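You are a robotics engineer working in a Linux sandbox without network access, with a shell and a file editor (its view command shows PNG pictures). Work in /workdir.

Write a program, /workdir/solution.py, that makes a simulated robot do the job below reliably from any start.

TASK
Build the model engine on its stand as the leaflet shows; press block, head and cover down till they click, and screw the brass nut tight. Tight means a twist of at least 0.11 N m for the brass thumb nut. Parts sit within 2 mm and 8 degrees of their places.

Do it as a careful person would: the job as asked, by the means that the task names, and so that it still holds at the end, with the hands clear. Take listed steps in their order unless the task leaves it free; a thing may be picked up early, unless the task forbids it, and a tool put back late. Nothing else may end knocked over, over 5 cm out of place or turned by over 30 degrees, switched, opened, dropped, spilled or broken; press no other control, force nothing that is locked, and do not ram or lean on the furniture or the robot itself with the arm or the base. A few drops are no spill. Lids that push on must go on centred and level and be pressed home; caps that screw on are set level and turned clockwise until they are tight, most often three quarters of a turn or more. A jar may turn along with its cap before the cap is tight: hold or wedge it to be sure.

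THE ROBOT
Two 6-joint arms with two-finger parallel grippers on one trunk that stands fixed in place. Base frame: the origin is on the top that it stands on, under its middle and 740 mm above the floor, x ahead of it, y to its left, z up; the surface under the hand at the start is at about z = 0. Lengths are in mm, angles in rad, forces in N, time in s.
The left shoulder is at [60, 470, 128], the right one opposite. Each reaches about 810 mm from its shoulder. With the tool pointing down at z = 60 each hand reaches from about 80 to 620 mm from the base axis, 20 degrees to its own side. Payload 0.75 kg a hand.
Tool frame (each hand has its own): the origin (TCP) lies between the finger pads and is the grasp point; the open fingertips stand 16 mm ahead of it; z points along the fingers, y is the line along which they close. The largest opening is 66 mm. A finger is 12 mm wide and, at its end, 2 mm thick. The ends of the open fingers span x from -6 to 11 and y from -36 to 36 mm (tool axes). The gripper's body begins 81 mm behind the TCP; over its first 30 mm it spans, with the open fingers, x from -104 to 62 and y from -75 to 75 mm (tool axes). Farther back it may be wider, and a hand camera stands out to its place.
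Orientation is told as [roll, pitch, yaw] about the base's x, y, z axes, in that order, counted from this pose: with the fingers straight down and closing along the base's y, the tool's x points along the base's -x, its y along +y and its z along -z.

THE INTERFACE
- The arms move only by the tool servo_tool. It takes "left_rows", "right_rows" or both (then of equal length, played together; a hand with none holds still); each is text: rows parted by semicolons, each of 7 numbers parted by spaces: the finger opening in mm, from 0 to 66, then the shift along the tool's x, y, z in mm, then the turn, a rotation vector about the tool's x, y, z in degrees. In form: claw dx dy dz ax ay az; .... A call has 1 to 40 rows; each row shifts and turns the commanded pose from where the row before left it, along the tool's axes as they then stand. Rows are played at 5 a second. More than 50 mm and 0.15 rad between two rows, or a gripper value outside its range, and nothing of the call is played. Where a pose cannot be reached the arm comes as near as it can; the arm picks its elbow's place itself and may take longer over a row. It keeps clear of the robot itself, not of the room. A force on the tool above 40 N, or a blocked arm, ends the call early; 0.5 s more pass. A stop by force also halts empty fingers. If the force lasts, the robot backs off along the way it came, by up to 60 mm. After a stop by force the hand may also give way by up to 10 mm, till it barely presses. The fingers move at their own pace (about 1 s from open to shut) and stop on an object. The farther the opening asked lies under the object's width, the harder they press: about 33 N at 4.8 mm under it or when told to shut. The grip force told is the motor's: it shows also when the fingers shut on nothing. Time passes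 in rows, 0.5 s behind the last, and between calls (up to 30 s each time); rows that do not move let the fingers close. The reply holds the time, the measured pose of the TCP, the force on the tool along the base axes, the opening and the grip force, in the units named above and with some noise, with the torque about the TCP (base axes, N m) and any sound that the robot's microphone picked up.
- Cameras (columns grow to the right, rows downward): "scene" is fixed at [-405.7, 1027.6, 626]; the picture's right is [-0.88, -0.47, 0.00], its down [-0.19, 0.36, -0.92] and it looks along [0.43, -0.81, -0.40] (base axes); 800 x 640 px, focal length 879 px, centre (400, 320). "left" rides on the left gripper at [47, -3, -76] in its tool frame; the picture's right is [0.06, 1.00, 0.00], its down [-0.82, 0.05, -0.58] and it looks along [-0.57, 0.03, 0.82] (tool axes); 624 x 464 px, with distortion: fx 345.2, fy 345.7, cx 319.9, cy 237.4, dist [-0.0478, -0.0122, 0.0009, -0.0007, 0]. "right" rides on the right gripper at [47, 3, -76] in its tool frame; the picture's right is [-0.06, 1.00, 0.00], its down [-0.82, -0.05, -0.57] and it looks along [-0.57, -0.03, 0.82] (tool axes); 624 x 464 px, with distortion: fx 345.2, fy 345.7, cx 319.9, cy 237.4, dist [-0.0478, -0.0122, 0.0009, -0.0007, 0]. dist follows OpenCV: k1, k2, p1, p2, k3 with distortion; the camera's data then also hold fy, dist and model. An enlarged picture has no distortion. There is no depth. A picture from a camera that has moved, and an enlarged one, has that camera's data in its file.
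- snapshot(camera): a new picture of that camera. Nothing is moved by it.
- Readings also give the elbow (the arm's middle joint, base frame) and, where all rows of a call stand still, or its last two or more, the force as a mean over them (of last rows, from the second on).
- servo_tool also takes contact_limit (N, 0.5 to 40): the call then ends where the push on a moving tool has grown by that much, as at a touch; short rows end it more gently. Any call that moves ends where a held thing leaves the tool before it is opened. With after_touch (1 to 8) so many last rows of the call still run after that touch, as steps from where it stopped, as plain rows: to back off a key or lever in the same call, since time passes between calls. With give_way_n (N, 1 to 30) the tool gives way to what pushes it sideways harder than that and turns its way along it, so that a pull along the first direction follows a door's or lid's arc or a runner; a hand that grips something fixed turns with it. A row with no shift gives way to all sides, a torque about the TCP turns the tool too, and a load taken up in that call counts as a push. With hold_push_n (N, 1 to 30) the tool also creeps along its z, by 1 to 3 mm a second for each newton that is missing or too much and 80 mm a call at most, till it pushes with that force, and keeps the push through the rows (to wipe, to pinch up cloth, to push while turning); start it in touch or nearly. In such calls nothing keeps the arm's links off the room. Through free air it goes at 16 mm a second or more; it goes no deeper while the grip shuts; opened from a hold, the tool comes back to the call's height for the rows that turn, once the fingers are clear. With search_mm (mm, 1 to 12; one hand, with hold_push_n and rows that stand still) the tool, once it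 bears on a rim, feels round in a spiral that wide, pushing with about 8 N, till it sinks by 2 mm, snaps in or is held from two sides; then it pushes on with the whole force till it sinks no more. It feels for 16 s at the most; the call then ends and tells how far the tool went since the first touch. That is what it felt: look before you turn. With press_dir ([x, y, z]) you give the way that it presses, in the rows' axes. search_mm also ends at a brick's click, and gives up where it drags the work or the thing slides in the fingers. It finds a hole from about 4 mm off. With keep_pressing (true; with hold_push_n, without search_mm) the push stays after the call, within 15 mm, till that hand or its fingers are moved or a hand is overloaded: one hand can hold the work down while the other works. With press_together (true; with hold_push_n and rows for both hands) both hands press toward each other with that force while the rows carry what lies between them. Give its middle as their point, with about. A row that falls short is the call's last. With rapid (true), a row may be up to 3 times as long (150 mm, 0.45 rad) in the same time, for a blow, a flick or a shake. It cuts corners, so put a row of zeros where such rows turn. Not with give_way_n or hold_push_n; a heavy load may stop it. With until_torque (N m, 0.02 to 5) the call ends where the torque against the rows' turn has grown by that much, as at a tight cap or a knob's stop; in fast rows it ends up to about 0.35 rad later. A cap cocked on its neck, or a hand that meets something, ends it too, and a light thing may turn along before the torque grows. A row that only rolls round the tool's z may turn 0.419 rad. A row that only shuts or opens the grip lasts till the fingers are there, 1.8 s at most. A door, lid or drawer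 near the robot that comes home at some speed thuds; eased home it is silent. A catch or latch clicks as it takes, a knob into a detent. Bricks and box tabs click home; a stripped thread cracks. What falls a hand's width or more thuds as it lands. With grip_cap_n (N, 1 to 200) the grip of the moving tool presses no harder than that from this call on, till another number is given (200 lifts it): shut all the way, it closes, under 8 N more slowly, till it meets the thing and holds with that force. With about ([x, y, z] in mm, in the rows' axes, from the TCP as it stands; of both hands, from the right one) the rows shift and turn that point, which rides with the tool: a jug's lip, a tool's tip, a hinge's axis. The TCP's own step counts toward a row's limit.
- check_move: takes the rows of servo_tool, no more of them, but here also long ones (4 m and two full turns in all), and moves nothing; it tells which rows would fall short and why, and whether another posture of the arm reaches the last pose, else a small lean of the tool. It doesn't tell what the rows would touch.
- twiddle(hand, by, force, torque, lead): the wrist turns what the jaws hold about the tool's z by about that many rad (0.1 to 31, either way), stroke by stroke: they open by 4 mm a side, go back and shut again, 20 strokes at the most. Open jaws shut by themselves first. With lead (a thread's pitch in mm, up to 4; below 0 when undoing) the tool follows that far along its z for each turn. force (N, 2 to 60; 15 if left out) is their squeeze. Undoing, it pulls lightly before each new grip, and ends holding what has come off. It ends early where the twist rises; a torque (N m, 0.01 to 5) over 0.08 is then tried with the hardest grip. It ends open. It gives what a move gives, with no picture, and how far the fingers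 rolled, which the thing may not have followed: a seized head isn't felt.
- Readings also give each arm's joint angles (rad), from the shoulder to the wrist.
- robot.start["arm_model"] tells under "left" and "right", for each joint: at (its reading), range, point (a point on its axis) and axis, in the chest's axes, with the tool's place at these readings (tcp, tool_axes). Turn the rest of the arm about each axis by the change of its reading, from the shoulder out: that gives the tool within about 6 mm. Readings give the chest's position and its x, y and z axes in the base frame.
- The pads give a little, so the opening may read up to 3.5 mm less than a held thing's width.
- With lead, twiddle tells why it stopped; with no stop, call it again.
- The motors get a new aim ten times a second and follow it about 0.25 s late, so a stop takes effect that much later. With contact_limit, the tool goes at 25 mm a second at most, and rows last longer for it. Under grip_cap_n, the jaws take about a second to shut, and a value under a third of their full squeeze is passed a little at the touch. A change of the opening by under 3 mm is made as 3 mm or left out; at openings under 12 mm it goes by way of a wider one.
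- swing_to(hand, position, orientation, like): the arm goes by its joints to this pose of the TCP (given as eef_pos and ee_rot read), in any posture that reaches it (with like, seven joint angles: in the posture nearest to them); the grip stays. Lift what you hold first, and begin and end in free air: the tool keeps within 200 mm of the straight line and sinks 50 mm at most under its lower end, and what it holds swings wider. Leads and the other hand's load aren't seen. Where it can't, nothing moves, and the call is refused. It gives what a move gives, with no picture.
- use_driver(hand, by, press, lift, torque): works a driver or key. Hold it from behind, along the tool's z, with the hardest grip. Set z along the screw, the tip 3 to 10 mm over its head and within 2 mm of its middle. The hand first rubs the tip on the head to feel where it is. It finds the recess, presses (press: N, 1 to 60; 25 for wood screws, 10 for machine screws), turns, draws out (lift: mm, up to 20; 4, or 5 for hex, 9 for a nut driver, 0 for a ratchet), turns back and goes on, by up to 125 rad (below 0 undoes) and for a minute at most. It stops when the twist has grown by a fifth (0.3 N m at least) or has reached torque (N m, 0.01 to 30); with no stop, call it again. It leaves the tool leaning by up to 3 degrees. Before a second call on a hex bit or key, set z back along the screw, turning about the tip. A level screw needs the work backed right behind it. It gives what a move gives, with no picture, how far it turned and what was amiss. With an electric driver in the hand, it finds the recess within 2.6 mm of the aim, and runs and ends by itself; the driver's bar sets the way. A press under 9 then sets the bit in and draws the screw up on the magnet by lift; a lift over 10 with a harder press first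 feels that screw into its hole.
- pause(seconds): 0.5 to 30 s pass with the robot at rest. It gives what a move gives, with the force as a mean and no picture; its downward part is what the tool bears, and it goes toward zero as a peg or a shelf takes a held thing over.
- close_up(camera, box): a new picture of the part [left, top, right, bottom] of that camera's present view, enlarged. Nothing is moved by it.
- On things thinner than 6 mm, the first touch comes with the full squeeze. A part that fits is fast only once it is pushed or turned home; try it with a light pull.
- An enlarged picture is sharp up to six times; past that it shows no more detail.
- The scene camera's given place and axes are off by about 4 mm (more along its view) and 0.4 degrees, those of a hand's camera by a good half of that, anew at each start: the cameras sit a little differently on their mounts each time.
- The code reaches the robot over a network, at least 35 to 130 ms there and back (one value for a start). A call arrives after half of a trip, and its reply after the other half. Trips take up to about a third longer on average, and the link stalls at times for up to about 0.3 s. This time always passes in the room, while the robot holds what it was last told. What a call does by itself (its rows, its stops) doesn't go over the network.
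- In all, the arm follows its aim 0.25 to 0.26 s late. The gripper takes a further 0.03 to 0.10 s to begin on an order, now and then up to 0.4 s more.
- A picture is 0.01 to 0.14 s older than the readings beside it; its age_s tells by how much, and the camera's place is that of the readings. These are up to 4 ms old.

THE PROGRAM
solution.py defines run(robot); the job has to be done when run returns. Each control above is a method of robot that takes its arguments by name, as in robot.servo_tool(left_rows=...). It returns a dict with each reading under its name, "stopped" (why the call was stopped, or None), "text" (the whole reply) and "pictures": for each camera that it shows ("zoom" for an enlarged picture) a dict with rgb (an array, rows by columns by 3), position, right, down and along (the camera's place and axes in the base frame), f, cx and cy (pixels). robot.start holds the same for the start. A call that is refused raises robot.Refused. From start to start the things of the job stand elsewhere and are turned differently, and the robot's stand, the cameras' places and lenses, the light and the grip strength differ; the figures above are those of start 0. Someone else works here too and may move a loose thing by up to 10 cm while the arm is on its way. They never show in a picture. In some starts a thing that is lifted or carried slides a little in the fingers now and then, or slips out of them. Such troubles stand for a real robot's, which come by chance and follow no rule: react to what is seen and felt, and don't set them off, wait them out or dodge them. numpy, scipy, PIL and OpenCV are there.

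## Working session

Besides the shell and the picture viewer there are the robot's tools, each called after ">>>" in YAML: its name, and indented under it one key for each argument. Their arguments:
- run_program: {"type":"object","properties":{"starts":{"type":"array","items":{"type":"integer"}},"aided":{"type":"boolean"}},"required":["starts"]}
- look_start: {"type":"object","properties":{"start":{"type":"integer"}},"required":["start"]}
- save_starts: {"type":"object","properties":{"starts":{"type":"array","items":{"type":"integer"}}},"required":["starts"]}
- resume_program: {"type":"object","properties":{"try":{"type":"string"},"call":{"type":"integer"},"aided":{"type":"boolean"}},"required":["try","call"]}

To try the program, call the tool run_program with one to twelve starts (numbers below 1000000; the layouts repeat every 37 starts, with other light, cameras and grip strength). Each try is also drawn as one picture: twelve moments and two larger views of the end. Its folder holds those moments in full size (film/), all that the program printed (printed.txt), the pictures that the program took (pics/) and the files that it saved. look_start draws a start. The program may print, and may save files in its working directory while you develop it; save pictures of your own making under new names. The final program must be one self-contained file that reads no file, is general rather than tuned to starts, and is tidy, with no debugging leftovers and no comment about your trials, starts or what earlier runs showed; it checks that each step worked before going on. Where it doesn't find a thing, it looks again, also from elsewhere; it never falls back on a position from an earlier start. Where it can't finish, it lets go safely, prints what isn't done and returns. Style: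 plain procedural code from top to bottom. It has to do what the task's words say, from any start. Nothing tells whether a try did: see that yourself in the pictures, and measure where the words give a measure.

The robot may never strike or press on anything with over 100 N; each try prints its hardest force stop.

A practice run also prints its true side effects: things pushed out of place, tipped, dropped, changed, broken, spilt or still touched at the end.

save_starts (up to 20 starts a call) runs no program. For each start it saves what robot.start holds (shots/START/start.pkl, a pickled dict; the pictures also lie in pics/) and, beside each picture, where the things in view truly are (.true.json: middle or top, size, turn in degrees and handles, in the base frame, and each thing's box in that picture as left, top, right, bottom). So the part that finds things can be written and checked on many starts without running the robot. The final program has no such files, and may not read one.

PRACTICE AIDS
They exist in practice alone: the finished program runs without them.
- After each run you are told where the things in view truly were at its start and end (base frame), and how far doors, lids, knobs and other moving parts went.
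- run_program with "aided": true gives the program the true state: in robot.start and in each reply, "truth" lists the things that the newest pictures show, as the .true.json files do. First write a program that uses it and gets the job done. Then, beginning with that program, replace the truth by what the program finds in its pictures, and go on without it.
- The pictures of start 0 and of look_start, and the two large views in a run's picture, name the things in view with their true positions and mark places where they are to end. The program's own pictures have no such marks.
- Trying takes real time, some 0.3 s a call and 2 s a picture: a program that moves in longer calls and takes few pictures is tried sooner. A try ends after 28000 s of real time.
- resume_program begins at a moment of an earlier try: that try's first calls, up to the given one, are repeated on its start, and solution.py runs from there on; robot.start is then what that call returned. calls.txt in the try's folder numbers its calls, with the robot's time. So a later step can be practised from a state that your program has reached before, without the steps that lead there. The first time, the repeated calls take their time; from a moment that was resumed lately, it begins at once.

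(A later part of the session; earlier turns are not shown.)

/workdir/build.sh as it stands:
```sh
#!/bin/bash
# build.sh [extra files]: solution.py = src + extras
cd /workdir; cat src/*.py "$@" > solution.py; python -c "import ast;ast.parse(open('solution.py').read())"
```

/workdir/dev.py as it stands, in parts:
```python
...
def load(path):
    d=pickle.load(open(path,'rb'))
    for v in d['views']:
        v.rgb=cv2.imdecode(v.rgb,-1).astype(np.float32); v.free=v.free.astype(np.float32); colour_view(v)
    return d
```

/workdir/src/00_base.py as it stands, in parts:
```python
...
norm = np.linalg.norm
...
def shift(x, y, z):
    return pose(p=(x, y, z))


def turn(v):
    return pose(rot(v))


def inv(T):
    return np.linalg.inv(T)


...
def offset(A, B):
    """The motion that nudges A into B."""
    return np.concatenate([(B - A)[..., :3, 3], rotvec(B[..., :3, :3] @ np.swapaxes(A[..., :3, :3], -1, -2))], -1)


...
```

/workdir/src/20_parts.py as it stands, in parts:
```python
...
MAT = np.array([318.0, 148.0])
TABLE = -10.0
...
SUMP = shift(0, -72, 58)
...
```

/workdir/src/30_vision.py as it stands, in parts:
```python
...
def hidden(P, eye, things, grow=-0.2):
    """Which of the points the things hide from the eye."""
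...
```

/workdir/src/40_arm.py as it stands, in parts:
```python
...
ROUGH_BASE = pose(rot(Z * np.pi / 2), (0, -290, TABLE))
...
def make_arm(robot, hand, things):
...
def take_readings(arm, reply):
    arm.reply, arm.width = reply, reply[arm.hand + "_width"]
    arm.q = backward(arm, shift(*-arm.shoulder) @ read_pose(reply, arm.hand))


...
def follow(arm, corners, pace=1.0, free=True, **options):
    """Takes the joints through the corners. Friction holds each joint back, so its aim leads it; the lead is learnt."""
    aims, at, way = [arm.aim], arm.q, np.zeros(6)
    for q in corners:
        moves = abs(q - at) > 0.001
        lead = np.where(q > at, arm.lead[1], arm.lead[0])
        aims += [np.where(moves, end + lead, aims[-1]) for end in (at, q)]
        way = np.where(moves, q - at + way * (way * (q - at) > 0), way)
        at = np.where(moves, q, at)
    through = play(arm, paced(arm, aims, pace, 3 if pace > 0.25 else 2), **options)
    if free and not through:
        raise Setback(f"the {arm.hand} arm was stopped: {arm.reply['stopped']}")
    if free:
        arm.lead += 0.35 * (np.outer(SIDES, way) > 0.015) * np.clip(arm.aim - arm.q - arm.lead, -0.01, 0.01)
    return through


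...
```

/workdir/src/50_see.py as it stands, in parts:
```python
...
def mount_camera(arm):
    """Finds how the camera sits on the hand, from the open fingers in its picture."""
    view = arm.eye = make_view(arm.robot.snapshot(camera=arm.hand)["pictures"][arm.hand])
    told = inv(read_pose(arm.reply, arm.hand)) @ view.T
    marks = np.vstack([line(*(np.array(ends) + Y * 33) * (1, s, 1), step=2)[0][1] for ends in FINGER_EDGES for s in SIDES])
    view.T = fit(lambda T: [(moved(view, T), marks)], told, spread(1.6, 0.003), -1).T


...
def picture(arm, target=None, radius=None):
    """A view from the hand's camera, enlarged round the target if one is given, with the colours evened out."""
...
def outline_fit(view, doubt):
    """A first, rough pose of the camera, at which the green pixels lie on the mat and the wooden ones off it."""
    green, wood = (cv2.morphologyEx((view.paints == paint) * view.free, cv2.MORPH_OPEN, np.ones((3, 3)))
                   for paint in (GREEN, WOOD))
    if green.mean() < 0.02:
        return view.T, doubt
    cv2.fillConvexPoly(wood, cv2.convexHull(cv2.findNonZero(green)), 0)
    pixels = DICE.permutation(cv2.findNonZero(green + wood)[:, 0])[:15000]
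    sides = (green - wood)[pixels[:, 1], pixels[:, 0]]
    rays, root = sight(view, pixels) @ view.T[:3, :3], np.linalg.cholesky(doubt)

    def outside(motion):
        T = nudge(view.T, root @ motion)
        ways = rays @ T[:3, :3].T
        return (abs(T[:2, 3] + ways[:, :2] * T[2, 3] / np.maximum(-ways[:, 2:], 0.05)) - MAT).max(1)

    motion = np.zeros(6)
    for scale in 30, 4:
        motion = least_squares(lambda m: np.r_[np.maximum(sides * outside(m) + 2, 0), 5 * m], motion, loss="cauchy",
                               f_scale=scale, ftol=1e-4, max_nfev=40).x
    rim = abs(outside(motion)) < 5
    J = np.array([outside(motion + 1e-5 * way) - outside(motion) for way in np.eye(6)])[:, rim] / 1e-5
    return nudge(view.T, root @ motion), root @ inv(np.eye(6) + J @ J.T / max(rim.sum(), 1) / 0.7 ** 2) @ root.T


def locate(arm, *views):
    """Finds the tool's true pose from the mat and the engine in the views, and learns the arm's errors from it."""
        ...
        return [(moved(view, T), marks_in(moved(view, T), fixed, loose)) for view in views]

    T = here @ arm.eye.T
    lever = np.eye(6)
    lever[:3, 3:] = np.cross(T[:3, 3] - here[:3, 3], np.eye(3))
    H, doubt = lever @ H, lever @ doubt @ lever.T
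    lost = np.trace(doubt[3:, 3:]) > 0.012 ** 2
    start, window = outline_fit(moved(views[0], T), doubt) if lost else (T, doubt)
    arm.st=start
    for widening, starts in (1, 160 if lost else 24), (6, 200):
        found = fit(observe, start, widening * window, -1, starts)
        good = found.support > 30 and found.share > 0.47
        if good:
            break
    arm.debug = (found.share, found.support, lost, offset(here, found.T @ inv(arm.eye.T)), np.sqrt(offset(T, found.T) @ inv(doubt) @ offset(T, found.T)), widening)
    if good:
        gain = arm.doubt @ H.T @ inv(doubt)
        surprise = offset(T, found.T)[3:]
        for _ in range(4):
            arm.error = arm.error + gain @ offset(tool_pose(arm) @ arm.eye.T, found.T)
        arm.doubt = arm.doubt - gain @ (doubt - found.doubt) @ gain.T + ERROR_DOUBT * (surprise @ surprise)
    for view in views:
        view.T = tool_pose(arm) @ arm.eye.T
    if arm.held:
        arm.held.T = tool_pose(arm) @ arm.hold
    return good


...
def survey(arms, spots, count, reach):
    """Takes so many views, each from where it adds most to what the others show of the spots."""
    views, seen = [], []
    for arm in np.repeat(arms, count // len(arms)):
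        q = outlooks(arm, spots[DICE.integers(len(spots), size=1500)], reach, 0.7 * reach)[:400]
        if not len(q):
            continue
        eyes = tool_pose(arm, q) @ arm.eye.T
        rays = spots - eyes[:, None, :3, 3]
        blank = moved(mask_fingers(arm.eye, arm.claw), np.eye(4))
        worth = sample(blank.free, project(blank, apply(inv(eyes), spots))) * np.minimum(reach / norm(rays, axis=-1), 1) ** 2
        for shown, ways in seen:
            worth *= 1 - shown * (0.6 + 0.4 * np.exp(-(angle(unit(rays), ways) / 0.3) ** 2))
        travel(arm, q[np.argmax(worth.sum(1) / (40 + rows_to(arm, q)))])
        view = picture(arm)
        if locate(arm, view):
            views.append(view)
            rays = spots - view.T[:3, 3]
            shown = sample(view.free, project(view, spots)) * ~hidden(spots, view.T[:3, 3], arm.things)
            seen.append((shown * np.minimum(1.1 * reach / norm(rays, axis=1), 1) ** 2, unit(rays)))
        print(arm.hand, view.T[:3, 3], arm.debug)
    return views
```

View /workdir/v/a.png

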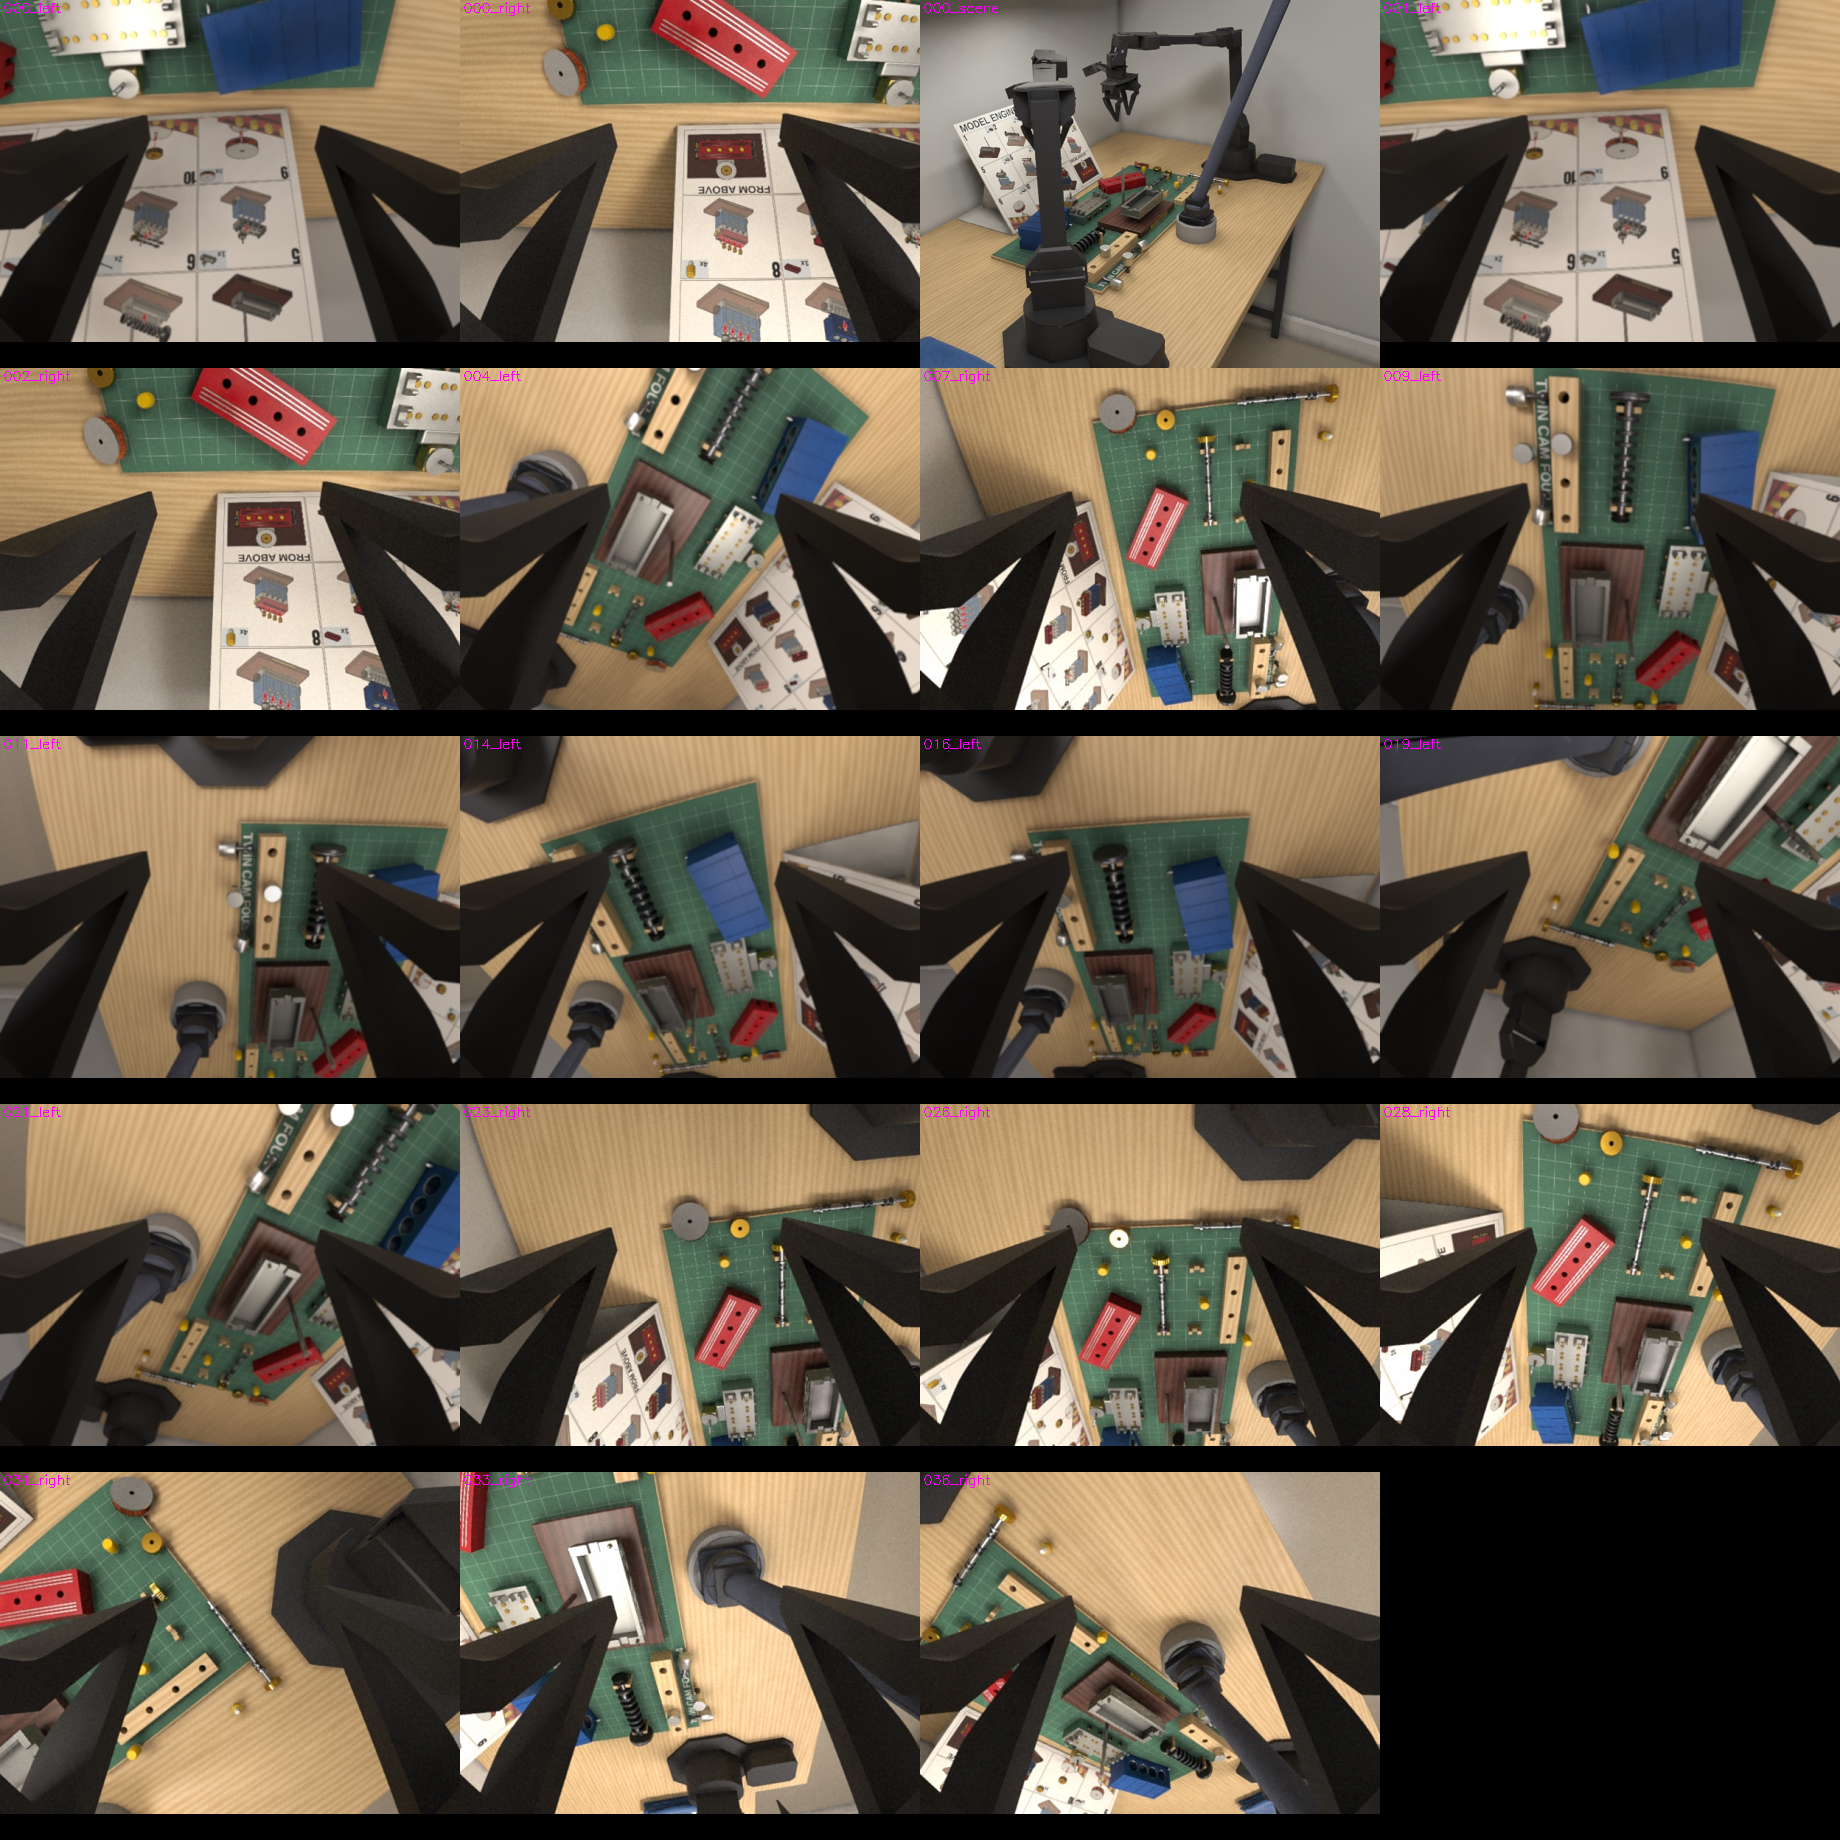

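```bash
cd /workdir && python - <<'E'
s=open('/workdir/src/50_see.py').read()
s=s.replace('''        motion = least_squares(lambda m: np.r_[np.maximum(sides * outside(m) + 2, 0), 5 * m], motion, loss="cauchy",
                               f_scale=scale, ftol=1e-4, max_nfev=40).x
''','''        motion = least_squares(lambda m: np.r_[np.arctan(np.maximum(sides * outside(m) + 1, 0) / scale), 2 * m], motion,
                               ftol=1e-4, max_nfev=40).x
''')
s=s.replace("        good = found.support > 30 and found.share > 0.47\n","        surprise = offset(T, found.T)\n        good = found.support > 30 and found.share > 0.47 and surprise @ inv(doubt) @ surprise < 60\n")
s=s.replace("        surprise = offset(T, found.T)[3:]\n","").replace("(surprise @ surprise)","(surprise[3:] @ surprise[3:])")
s=s.replace("        print(arm.hand, view.T[:3, 3], arm.debug)\n","")
a=s.index("    arm.debug = ");b=s.index("\n",a)
s=s[:a]+"    dbg('locate', arm.hand, good, '%.2f %d' % (found.share, found.support), lost, offset(here, found.T @ inv(arm.eye.T)) * MR, '%.1f' % np.sqrt(surprise @ inv(doubt) @ surprise), widening)"+s[b:]
s=s.replace("    arm.st=start\n","")
open('/workdir/src/50_see.py','w').write(s)
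s=open('/workdir/src/40_arm.py').read()
s=s.replace("    if free:\n        arm.lead","    if free and pace < 0.3:\n        arm.lead")
open('/workdir/src/40_arm.py','w').write(s)
E
cat > x_log.py <<'E'
import pickle, time
np.set_printoptions(precision=2,suppress=True,linewidth=200,legacy='1.25')
MR=np.repeat([1,1000],3); LOG=Record(n=0,t=0,file=None,robot=None)
def dbg(*a):
    if LOG.file is None: LOG.file=open('dbg.txt','w')
    print('[%d %.0f]'%(LOG.n,LOG.t),*a,file=LOG.file,flush=True)
class Logged:
    def __init__(s,robot): s.r=robot; s.start=robot.start; s.Refused=robot.Refused; s.f=open('log.pkl','wb'); s.truth=[]; s.note('start',{},robot.start); LOG.robot=s
    def note(s,name,k,r):
        r=dict(r); LOG.t=r.get('t',LOG.t); s.truth=r.get('truth',s.truth)
        if r.get('pictures'): r['pictures']={c:{**p,'rgb':cv2.imencode('.png',p['rgb'],[cv2.IMWRITE_PNG_COMPRESSION,1])[1]} for c,p in r['pictures'].items()}
        pickle.dump((name,k,r),s.f); s.f.flush()
    def __getattr__(s,name):
        def f(**k):
            r=getattr(s.r,name)(**k); LOG.n+=1; s.note(name,k,r); return r
        return f
E
cat > x_survey.py <<'E'
def run(robot):
    robot=Logged(robot)
    things=[Record(kind='room',T=np.eye(4),landmark=False),Record(kind='robot',T=ROUGH_BASE,landmark=False),Record(kind='leaflet',T=shift(0,175,TABLE)@turn(-.38*X),landmark=False),
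      Record(kind='mat',T=np.eye(4),landmark=True),Record(kind='stand',T=SUMP,landmark=True)]
    arms=[make_arm(robot,h,things) for h in('left','right')]
    for a in arms: mount_camera(a)
    spots=np.array([(x,y,5) for x in range(-450,451,36) for y in range(-270,251,36)],float)
    spots=spots[~hidden(spots,np.array([0,-60,500.]),things)]
    inner=spots[(abs(spots[:,:2])<MAT+30).all(1)]
    views=survey(arms,inner,2,400)+survey(arms,np.r_[spots,inner+[18,18,0]],12,340)
E
cat >> dev.py <<'E'
MR=np.repeat([1,1000],3); QUIET=[False]; DBG=[]
def dbg(*a):
    DBG.append(a)
    if not QUIET[0]: print(*a)
def read_log(path):
    f=open(path+'/log.pkl','rb')
    while True:
        try: name,k,r=pickle.load(f)
        except EOFError: return
        for p in (r.get('pictures') or {}).values(): p['rgb']=cv2.imdecode(p['rgb'],-1)
        yield name,k,r
def fixed_things(): return [Record(kind='room',T=np.eye(4),landmark=False),Record(kind='robot',T=ROUGH_BASE,landmark=False),Record(kind='leaflet',T=shift(0,175,TABLE)@turn(-.38*X),landmark=False),
      Record(kind='mat',T=np.eye(4),landmark=True),Record(kind='stand',T=SUMP,landmark=True)]
def replay(path):
    log=read_log(path); rb=Record(start=next(log)[2]); rb.snapshot=lambda camera:rb.pic
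    things=fixed_things(); A={h:make_arm(rb,h,things) for h in('left','right')}; views=[]; truth={}
    for name,k,r in log:
        for t in r.get('truth',[]):
            if not any(n==t['name'] and norm(np.subtract(c,t['centre']))<4 for n,c in truth): truth[(t['name'],tuple(t['centre']))]=t
        if name=='servo_tool':
            for a in A.values(): take_readings(a,r)
        if name=='snapshot':
            rb.pic=r; a=A[k['camera']]
            if not hasattr(a,'eye'): mount_camera(a); continue
            v=picture(a)
            if locate(a,v): views.append(v)
    return list(A.values()),things,views,list(truth.values())
E
./build.sh x_log.py x_survey.py
```

```text
(no output)
```

>>> run_program:
  starts: [0,1,2,3,4,5]
  aided: true

```text
start 0: the program ran to its end; ended at 38 s after 30 calls; force stops 0; side effects: none; picture: runs/011_start0/film.png
truly, at the start (base frame, mm): crankshaft middle [185.0, 223.0, 34.0], turned -90.0 degrees; piston middle [66.0, 290.0, 14.0], turned 102.0 degrees; piston middle [112.0, 242.0, 36.0], turned -90.0 degrees; piston middle [64.0, 228.0, 23.0], turned -28.0 degrees; piston middle [77.0, 156.0, 22.0], turned -12.0 degrees; camshaft middle [95.0, -313.0, 16.0], turned 180.0 degrees; camshaft middle [208.0, -209.0, 25.0], turned -90.0 degrees; spark plug boot middle [288.0, -261.0, 23.0], turned 173.0 degrees; spark plug boot middle [146.0, -200.0, 23.0], turned 9.0 degrees; spark plug boot middle [33.0, -257.0, 13.0], turned -115.0 degrees; air cleaner middle [327.0, -319.0, 16.0], turned -63.0 degrees; cylinder block middle [305.0, 200.0, 37.0], turned -79.0 degrees; cylinder head middle [311.0, 45.0, 39.0], turned -90.0 degrees; cam cover middle [297.0, -144.0, 24.0], turned 60.0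 degrees; brass thumb nut middle [262.0, -303.0, 17.0], turned 119.0 degrees; engine leaflet middle [492.0, 13.0, 133.0], turned -89.0 degrees
truly, at the end (base frame, mm): crankshaft middle [185.0, 223.0, 34.0], turned -90.0 degrees; piston middle [66.0, 290.0, 14.0], turned 102.0 degrees; piston middle [112.0, 242.0, 36.0], turned -90.0 degrees; piston middle [64.0, 228.0, 23.0], turned -28.0 degrees; piston middle [77.0, 156.0, 22.0], turned -12.0 degrees; camshaft middle [95.0, -313.0, 16.0], turned 180.0 degrees; camshaft middle [208.0, -209.0, 25.0], turned -90.0 degrees; spark plug boot middle [73.0, -125.0, 23.0], turned 45.0 degrees; spark plug boot middle [288.0, -261.0, 23.0], turned 173.0 degrees; spark plug boot middle [146.0, -200.0, 23.0], turned 9.0 degrees; spark plug boot middle [33.0, -257.0, 13.0], turned -115.0 degrees; air cleaner middle [327.0, -319.0, 16.0], turned -63.0 degrees; cylinder block middle [305.0, 200.0, 37.0], turned -79.0 degrees; cylinder head middle [311.0, 45.0, 39.0], turned -90.0 degrees; cam cover middle [297.0, -144.0, 24.0], turned 60.0 degrees; brass thumb nut middle [262.0, -303.0, 17.0], turned 119.0 degrees

start 1: the program crashed; ended at 25 s after 21 calls; force stops 0; side effects: none; picture: runs/011_start1/film.png
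truly, at the start (base frame, mm): crankshaft middle [185.0, 223.0, 34.0], turned -90.0 degrees; piston middle [134.0, 330.0, 21.0], turned 35.0 degrees; piston middle [112.0, 242.0, 36.0], turned -90.0 degrees; piston middle [355.0, 240.0, 22.0], turned -98.0 degrees; piston middle [235.0, 372.0, 12.0], turned 40.0 degrees; camshaft middle [158.0, -208.0, 25.0], turned -90.0 degrees; camshaft middle [112.0, -330.0, 9.0], turned -2.0 degrees; spark plug boot middle [78.0, -174.0, 23.0], turned -80.0 degrees; spark plug boot middle [79.0, -36.0, 23.0], turned 32.0 degrees; spark plug boot middle [102.0, -214.0, 25.0], turned -90.0 degrees; spark plug boot middle [102.0, -256.0, 25.0], turned -90.0 degrees; air cleaner middle [384.0, -328.0, 13.0], turned -21.0 degrees; cylinder block middle [290.0, 223.0, 48.0], turned -90.0 degrees; cylinder head middle [311.0, 45.0, 39.0], turned -90.0 degrees; cam cover middle [320.0, -135.0, 24.0], turned -90.0 degrees; brass thumb nut middle [237.0, -313.0, 17.0], turned 69.0 degrees
truly, at the end (base frame, mm): crankshaft middle [185.0, 223.0, 34.0], turned -90.0 degrees; piston middle [134.0, 330.0, 21.0], turned 35.0 degrees; piston middle [112.0, 242.0, 36.0], turned -90.0 degrees; piston middle [355.0, 240.0, 22.0], turned -98.0 degrees; piston middle [235.0, 372.0, 12.0], turned 40.0 degrees; camshaft middle [158.0, -208.0, 25.0], turned -90.0 degrees; camshaft middle [112.0, -330.0, 9.0], turned -2.0 degrees; spark plug boot middle [78.0, -174.0, 23.0], turned -80.0 degrees; spark plug boot middle [79.0, -36.0, 23.0], turned 32.0 degrees; spark plug boot middle [102.0, -214.0, 25.0], turned -90.0 degrees; spark plug boot middle [102.0, -256.0, 25.0], turned -90.0 degrees; air cleaner middle [384.0, -328.0, 13.0], turned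 -21.0 degrees; cylinder block middle [290.0, 223.0, 48.0], turned -90.0 degrees; cylinder head middle [311.0, 45.0, 39.0], turned -90.0 degrees; cam cover middle [320.0, -135.0, 24.0], turned -90.0 degrees; brass thumb nut middle [237.0, -313.0, 17.0], turned 69.0 degrees
Traceback (most recent call last):
  File "solution.py", line 927, in run
    views=survey(arms,inner,2,400)+survey(arms,np.r_[spots,inner+[18,18,0]],12,340)
                                   ~~~~~~^^^^^^^^^^^^^^^^^^^^^^^^^^^^^^^^^^^^^^^^^^
  File "solution.py", line 892, in survey
    travel(arm, q[np.argmax(worth.sum(1) / (40 + rows_to(arm, q)))])
    ~~~~~~^^^^^^^^^^^^^^^^^^^^^^^^^^^^^^^^^^^^^^^^^^^^^^^^^^^^^^^^^^
  File "solution.py", line 700, in travel
    follow(arm, best[1][1:], 0.8 if arm.held else 1.0)
    ~~~~~~^^^^^^^^^^^^^^^^^^^^^^^^^^^^^^^^^^^^^^^^^^^^
  File "solution.py", line 667, in follow
    raise Setback(f"the {arm.hand} arm was stopped: {arm.reply['stopped']}")
<run_path>.Setback: the right arm was stopped: stopped in row 11 (right hand): the arm was blocked (upper arm on something outside); the commanded pose is now the measured one

start 2: the program crashed; ended at 36 s after 27 calls; force stops 0; side effects: none; picture: runs/011_start2/film.png
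truly, at the start (base frame, mm): crankshaft middle [248.0, 232.0, 28.0], turned -96.0 degrees; piston middle [152.0, 220.0, 21.0], turned -161.0 degrees; piston middle [148.0, 329.0, 14.0], turned 166.0 degrees; piston middle [60.0, 245.0, 14.0], turned -104.0 degrees; piston middle [146.0, 139.0, 21.0], turned -9.0 degrees; camshaft middle [158.0, -208.0, 25.0], turned -90.0 degrees; camshaft middle [268.0, -333.0, 13.0], turned 28.0 degrees; spark plug boot middle [244.0, -187.0, 23.0], turned -170.0 degrees; spark plug boot middle [80.0, 158.0, 23.0], turned -9.0 degrees; spark plug boot middle [112.0, -285.0, 23.0], turned 165.0 degrees; spark plug boot middle [102.0, -256.0, 25.0], turned -90.0 degrees; air cleaner middle [378.0, -294.0, 15.0], turned 133.0 degrees; cylinder block middle [340.0, 195.0, 37.0], turned -87.0 degrees; cylinder head middle [311.0, 45.0, 39.0], turned -90.0 degrees; cam cover middle [320.0, -135.0, 24.0], turned -90.0 degrees; brass thumb nut middle [261.0, -141.0, 17.0], turned -22.0 degrees
truly, at the end (base frame, mm): crankshaft middle [248.0, 232.0, 28.0], turned -96.0 degrees; piston middle [152.0, 220.0, 21.0], turned -161.0 degrees; piston middle [148.0, 329.0, 14.0], turned 166.0 degrees; piston middle [60.0, 245.0, 14.0], turned -104.0 degrees; piston middle [146.0, 139.0, 21.0], turned -9.0 degrees; camshaft middle [158.0, -208.0, 25.0], turned -90.0 degrees; camshaft middle [268.0, -333.0, 13.0], turned 28.0 degrees; spark plug boot middle [244.0, -187.0, 23.0], turned -170.0 degrees; spark plug boot middle [80.0, 158.0, 23.0], turned -9.0 degrees; spark plug boot middle [112.0, -285.0, 23.0], turned 165.0 degrees; spark plug boot middle [102.0, -256.0, 25.0], turned -90.0 degrees; air cleaner middle [378.0, -294.0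, 15.0], turned 133.0 degrees; cylinder block middle [340.0, 195.0, 37.0], turned -87.0 degrees; cylinder head middle [311.0, 45.0, 39.0], turned -90.0 degrees; cam cover middle [320.0, -135.0, 24.0], turned -90.0 degrees; brass thumb nut middle [261.0, -141.0, 17.0], turned -22.0 degrees
Traceback (most recent call last):
  File "solution.py", line 927, in run
    views=survey(arms,inner,2,400)+survey(arms,np.r_[spots,inner+[18,18,0]],12,340)
                                   ~~~~~~^^^^^^^^^^^^^^^^^^^^^^^^^^^^^^^^^^^^^^^^^^
  File "solution.py", line 892, in survey
    travel(arm, q[np.argmax(worth.sum(1) / (40 + rows_to(arm, q)))])
    ~~~~~~^^^^^^^^^^^^^^^^^^^^^^^^^^^^^^^^^^^^^^^^^^^^^^^^^^^^^^^^^^
  File "solution.py", line 700, in travel
    follow(arm, best[1][1:], 0.8 if arm.held else 1.0)
    ~~~~~~^^^^^^^^^^^^^^^^^^^^^^^^^^^^^^^^^^^^^^^^^^^^
  File "solution.py", line 667, in follow
    raise Setback(f"the {arm.hand} arm was stopped: {arm.reply['stopped']}")
<run_path>.Setback: the right arm was stopped: stopped in row 8 (right hand): the arm was blocked (upper arm on something outside); the commanded pose is now the measured one

start 3: the program crashed; ended at 32 s after 23 calls; force stops 0; side effects: none; picture: runs/011_start3/film.png
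truly, at the start (base frame, mm): crankshaft middle [313.0, 247.0, 28.0], turned 85.0 degrees; piston middle [212.0, 290.0, 36.0], turned -90.0 degrees; piston middle [212.0, 242.0, 36.0], turned -90.0 degrees; piston middle [140.0, 122.0, 11.0], turned 9.0 degrees; piston middle [364.0, -70.0, 21.0], turned -117.0 degrees; camshaft middle [199.0, -329.0, 14.0], turned -158.0 degrees; camshaft middle [308.0, -208.0, 25.0], turned -90.0 degrees; spark plug boot middle [235.0, -115.0, 23.0], turned 115.0 degrees; spark plug boot middle [157.0, -144.0, 13.0], turned -67.0 degrees; spark plug boot middle [267.0, -243.0, 23.0], turned 165.0 degrees; spark plug boot middle [235.0, -248.0, 23.0], turned -64.0 degrees; air cleaner middle [482.0, -278.0, 14.0], turned -153.0 degrees; cylinder block middle [425.0, 198.0, 37.0], turned 88.0 degrees; cylinder head middle [411.0, 45.0, 39.0], turned -90.0 degrees; cam cover middle [420.0, -135.0, 24.0], turned -90.0 degrees; brass thumb nut middle [294.0, -303.0, 17.0], turned 100.0 degrees
truly, at the end (base frame, mm): crankshaft middle [313.0, 247.0, 28.0], turned 85.0 degrees; piston middle [212.0, 290.0, 36.0], turned -90.0 degrees; piston middle [212.0, 242.0, 36.0], turned -90.0 degrees; piston middle [140.0, 122.0, 11.0], turned 9.0 degrees; piston middle [364.0, -70.0, 21.0], turned -117.0 degrees; camshaft middle [199.0, -329.0, 14.0], turned -158.0 degrees; camshaft middle [308.0, -208.0, 25.0], turned -90.0 degrees; spark plug boot middle [235.0, -115.0, 23.0], turned 115.0 degrees; spark plug boot middle [157.0, -144.0, 13.0], turned -67.0 degrees; spark plug boot middle [267.0, -243.0, 23.0], turned 165.0 degrees; spark plug boot middle [235.0, -248.0, 23.0], turned -64.0 degrees; air cleaner middle [482.0, -278.0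, 14.0], turned -153.0 degrees; cylinder block middle [425.0, 198.0, 37.0], turned 88.0 degrees; cylinder head middle [411.0, 45.0, 39.0], turned -90.0 degrees; cam cover middle [420.0, -135.0, 24.0], turned -90.0 degrees; brass thumb nut middle [294.0, -303.0, 17.0], turned 100.0 degrees
Traceback (most recent call last):
  File "solution.py", line 927, in run
    views=survey(arms,inner,2,400)+survey(arms,np.r_[spots,inner+[18,18,0]],12,340)
                                   ~~~~~~^^^^^^^^^^^^^^^^^^^^^^^^^^^^^^^^^^^^^^^^^^
  File "solution.py", line 892, in survey
    travel(arm, q[np.argmax(worth.sum(1) / (40 + rows_to(arm, q)))])
    ~~~~~~^^^^^^^^^^^^^^^^^^^^^^^^^^^^^^^^^^^^^^^^^^^^^^^^^^^^^^^^^^
  File "solution.py", line 700, in travel
    follow(arm, best[1][1:], 0.8 if arm.held else 1.0)
    ~~~~~~^^^^^^^^^^^^^^^^^^^^^^^^^^^^^^^^^^^^^^^^^^^^
  File "solution.py", line 667, in follow
    raise Setback(f"the {arm.hand} arm was stopped: {arm.reply['stopped']}")
<run_path>.Setback: the right arm was stopped: stopped in row 11 (right hand): the arm was blocked (upper arm on something outside); the commanded pose is now the measured one

start 4: the program crashed; ended at 26 s after 21 calls; force stops 0; side effects: none; picture: runs/011_start4/film.png
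truly, at the start (base frame, mm): crankshaft middle [185.0, 223.0, 34.0], turned -90.0 degrees; piston middle [112.0, 290.0, 36.0], turned -90.0 degrees; piston middle [70.0, 319.0, 22.0], turned 81.0 degrees; piston middle [81.0, 160.0, 22.0], turned -10.0 degrees; camshaft middle [158.0, -209.0, 25.0], turned -90.0 degrees; camshaft middle [208.0, -209.0, 25.0], turned -90.0 degrees; spark plug boot middle [109.0, -321.0, 13.0], turned 14.0 degrees; air cleaner middle [330.0, -302.0, 17.0], turned -119.0 degrees; cylinder block middle [299.0, 217.0, 37.0], turned 104.0 degrees; cylinder head middle [311.0, 45.0, 39.0], turned -90.0 degrees; cam cover middle [300.0, -137.0, 24.0], turned -67.0 degrees; brass thumb nut middle [266.0, -326.0, 8.0], turned -83.0 degrees; engine leaflet middle [492.0, -12.0, 133.0], turned -91.0 degrees; engine project board middle [220.0, 5.0, 20.0], turned -90.0 degrees; engine stand middle [163.0, 5.0, 76.0], turned -90.0 degrees
truly, at the end (base frame, mm): crankshaft middle [185.0, 223.0, 34.0], turned -90.0 degrees; piston middle [112.0, 290.0, 36.0], turned -90.0 degrees; piston middle [186.0, 410.0, 23.0], turned -125.0 degrees; piston middle [70.0, 319.0, 22.0], turned 81.0 degrees; piston middle [81.0, 160.0, 22.0], turned -10.0 degrees; camshaft middle [158.0, -209.0, 25.0], turned -90.0 degrees; camshaft middle [208.0, -209.0, 25.0], turned -90.0 degrees; spark plug boot middle [109.0, -321.0, 13.0], turned 14.0 degrees; spark plug boot middle [73.0, -113.0, 23.0], turned 96.0 degrees; spark plug boot middle [98.0, -283.0, 23.0], turned 170.0 degrees; spark plug boot middle [102.0, -256.0, 25.0], turned -90.0 degrees; air cleaner middle [330.0, -302.0, 17.0], turned -119.0 degrees; cylinder block middle [299.0, 217.0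, 37.0], turned 104.0 degrees; cylinder head middle [311.0, 45.0, 39.0], turned -90.0 degrees; cam cover middle [300.0, -137.0, 24.0], turned -67.0 degrees; brass thumb nut middle [266.0, -326.0, 8.0], turned -83.0 degrees
Traceback (most recent call last):
  File "solution.py", line 927, in run
    views=survey(arms,inner,2,400)+survey(arms,np.r_[spots,inner+[18,18,0]],12,340)
                                   ~~~~~~^^^^^^^^^^^^^^^^^^^^^^^^^^^^^^^^^^^^^^^^^^
  File "solution.py", line 892, in survey
    travel(arm, q[np.argmax(worth.sum(1) / (40 + rows_to(arm, q)))])
    ~~~~~~^^^^^^^^^^^^^^^^^^^^^^^^^^^^^^^^^^^^^^^^^^^^^^^^^^^^^^^^^^
  File "solution.py", line 700, in travel
    follow(arm, best[1][1:], 0.8 if arm.held else 1.0)
    ~~~~~~^^^^^^^^^^^^^^^^^^^^^^^^^^^^^^^^^^^^^^^^^^^^
  File "solution.py", line 667, in follow
    raise Setback(f"the {arm.hand} arm was stopped: {arm.reply['stopped']}")
<run_path>.Setback: the right arm was stopped: stopped in row 5 (right hand): the arm was blocked (upper arm on something outside); the commanded pose is now the measured one

start 5: the program ran to its end; ended at 40 s after 30 calls; force stops 0; side effects: none; picture: runs/011_start5/film.png
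truly, at the start (base frame, mm): crankshaft middle [235.0, 223.0, 34.0], turned -90.0 degrees; piston middle [162.0, 290.0, 36.0], turned -90.0 degrees; piston middle [162.0, 242.0, 36.0], turned -90.0 degrees; piston middle [305.0, 324.0, 22.0], turned 52.0 degrees; piston middle [112.0, 303.0, 23.0], turned 114.0 degrees; camshaft middle [208.0, -208.0, 25.0], turned -90.0 degrees; camshaft middle [258.0, -208.0, 25.0], turned -90.0 degrees; spark plug boot middle [124.0, 174.0, 23.0], turned 134.0 degrees; spark plug boot middle [184.0, -252.0, 17.0], turned -86.0 degrees; spark plug boot middle [170.0, -313.0, 23.0], turned -43.0 degrees; air cleaner middle [371.0, -287.0, 17.0], turned 35.0 degrees; cylinder block middle [340.0, 223.0, 48.0], turned -90.0 degrees; cylinder head middle [361.0, 45.0, 39.0], turned -90.0 degrees; cam cover middle [364.0, -147.0, 24.0], turned -57.0 degrees; brass thumb nut middle [107.0, -234.0, 13.0], turned -89.0 degrees; engine leaflet middle [543.0, -11.0, 133.0], turned -91.0 degrees
truly, at the end (base frame, mm): crankshaft middle [235.0, 223.0, 34.0], turned -90.0 degrees; piston middle [162.0, 290.0, 36.0], turned -90.0 degrees; piston middle [162.0, 242.0, 36.0], turned -90.0 degrees; piston middle [305.0, 324.0, 22.0], turned 52.0 degrees; piston middle [112.0, 303.0, 23.0], turned 114.0 degrees; camshaft middle [208.0, -208.0, 25.0], turned -90.0 degrees; camshaft middle [258.0, -208.0, 25.0], turned -90.0 degrees; spark plug boot middle [121.0, -148.0, 23.0], turned 140.0 degrees; spark plug boot middle [124.0, 174.0, 23.0], turned 134.0 degrees; spark plug boot middle [184.0, -252.0, 17.0], turned -86.0 degrees; spark plug boot middle [170.0, -313.0, 23.0], turned -43.0 degrees; air cleaner middle [371.0, -287.0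, 17.0], turned 35.0 degrees; cylinder block middle [340.0, 223.0, 48.0], turned -90.0 degrees; cylinder head middle [361.0, 45.0, 39.0], turned -90.0 degrees; cam cover middle [364.0, -147.0, 24.0], turned -57.0 degrees; brass thumb nut middle [107.0, -234.0, 13.0], turned -89.0 degrees
```

```bash
cd /workdir; grep -c True runs/011_*/dbg.txt; grep -E "(left|right) False| 6$" runs/011_*/dbg.txt
```

```text
runs/011_start0/dbg.txt:10
runs/011_start1/dbg.txt:9
runs/011_start2/dbg.txt:12
runs/011_start3/dbg.txt:10
runs/011_start4/dbg.txt:9
runs/011_start5/dbg.txt:14
runs/011_start0/dbg.txt:[16 22] locate left False 0.00 0 False [ 0.  0. -0. -0.  0.  0.] 0.0 6
runs/011_start0/dbg.txt:[18 23] locate left False 0.98 27 False [ 0.03  0.45  0.27  1.51 -0.31  1.83] 0.8 6
runs/011_start0/dbg.txt:[22 28] locate right True 0.66 1048 False [-1.59 -9.38  5.53 -4.46 -0.16  2.51] 4.1 6
runs/011_start0/dbg.txt:[24 31] locate right False 0.00 0 True [ -2.04  18.59   1.12  45.78 -21.6    3.6 ] 5.8 6
runs/011_start0/dbg.txt:[28 36] locate right False 0.98 5 False [ 0.52  3.36  0.09  0.91  0.09 -2.51] 0.7 6
runs/011_start0/dbg.txt:[30 38] locate right False 0.66 1223 False [ -0.05 -11.39  -3.65  35.5    0.77   1.21] 8.5 6
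```

```bash
cd /workdir && cat > t1.py <<'E'
exec(open('dev.py').read())
for i in range(6):
    prev=None
    for n,k,r in read_log(f'runs/011_start{i}'):
        if n=='servo_tool' and 'right_rows' in k:
            if r['stopped'] or r['right_joint angles'][1]<-.4: print(i,bool(r['stopped']),r['right_joint angles'],r['right_elbow'],r['right_ft_force'],'from',prev and prev[:4])
            prev=r['right_joint angles']
E
python t1.py; cat runs/011_start0/dbg.txt | grep right
```

```text
0 False [0.227, -0.497, 0.0, 1.965, 0.087, 1.597, -1.473] [-29.0, -490.1, 419.9] [6.1, 1.3, 5.9] from [0.628, 0.01, 0.0, 1.459]
0 False [0.487, -0.689, 0.0, 2.07, 0.03, 1.7, -0.949] [-68.0, -538.2, 396.8] [5.0, 1.9, 4.1] from [0.569, -0.016, 0.0, 1.522]
1 True [1.747, -0.552, 0.0, 1.974, 0.042, 1.721, 0.682] [78.9, -575.0, 414.9] [-0.5, -3.1, -4.8] from [0.993, -0.232, 0.0, 1.717]
2 False [0.351, -0.658, 0.0, 2.047, 0.056, 1.702, -1.503] [-68.0, -516.9, 402.0] [3.5, 2.2, 4.1] from [0.817, 0.073, 0.0, 1.159]
2 False [0.866, -0.555, 0.0, 1.993, 0.035, 1.648, -0.75] [-10.0, -552.1, 414.0] [-2.4, -3.8, -3.6] from [0.351, -0.658, 0.0, 2.047]
2 False [1.906, -0.508, 0.0, 1.962, -0.017, 1.623, 0.59] [91.2, -558.9, 419.0] [1.6, -2.4, -3.1] from [0.866, -0.555, 0.0, 1.993]
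2 True [1.176, -0.56, 0.0, 1.941, -0.026, 1.864, -0.305] [17.8, -571.1, 414.1] [-1.5, -1.8, -3.6] from [1.436, 0.014, 0.0, 1.445]
3 True [1.007, -0.557, 0.0, 2.072, 0.412, 1.339, 2.101] [1.8, -561.0, 414.1] [-0.6, -2.0, -3.7] from [0.862, -0.054, 0.0, 1.58]
4 True [1.433, -0.543, 0.0, 1.957, 0.009, 1.805, 0.07] [45.8, -573.0, 416.0] [1.3, -0.6, -4.9] from [1.248, -0.236, 0.0, 1.705]
5 False [1.974, -0.504, 0.0, 1.96, -0.091, 1.63, 0.487] [96.1, -555.2, 419.0] [-0.3, 2.1, 4.8] from [1.045, -0.101, 0.0, 1.585]
5 False [0.316, -0.543, 0.0, 1.988, 0.061, 1.616, -1.267] [-38.9, -501.9, 416.0] [1.1, 1.5, 4.4] from [1.974, -0.504, 0.0, 1.96]
[6 7] locate right True 0.74 257 True [ 10.16  90.43  -0.73 -53.16  11.34  31.67] 1.7 1
[20 26] locate right True 0.70 947 True [-10.08 -20.35  -0.6   59.87 -26.68   7.47] 6.5 1
[22 28] locate right True 0.66 1048 False [-1.59 -9.38  5.53 -4.46 -0.16  2.51] 4.1 6
[24 31] locate right False 0.00 0 True [ -2.04  18.59   1.12  45.78 -21.6    3.6 ] 5.8 6
[26 33] locate right True 0.53 530 True [  5.7   28.42   8.54  32.85 -60.51  -2.8 ] 7.2 1
[28 36] locate right False 0.98 5 False [ 0.52  3.36  0.09  0.91  0.09 -2.51] 0.7 6
[30 38] locate right False 0.66 1223 False [ -0.05 -11.39  -3.65  35.5    0.77   1.21] 8.5 6
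```

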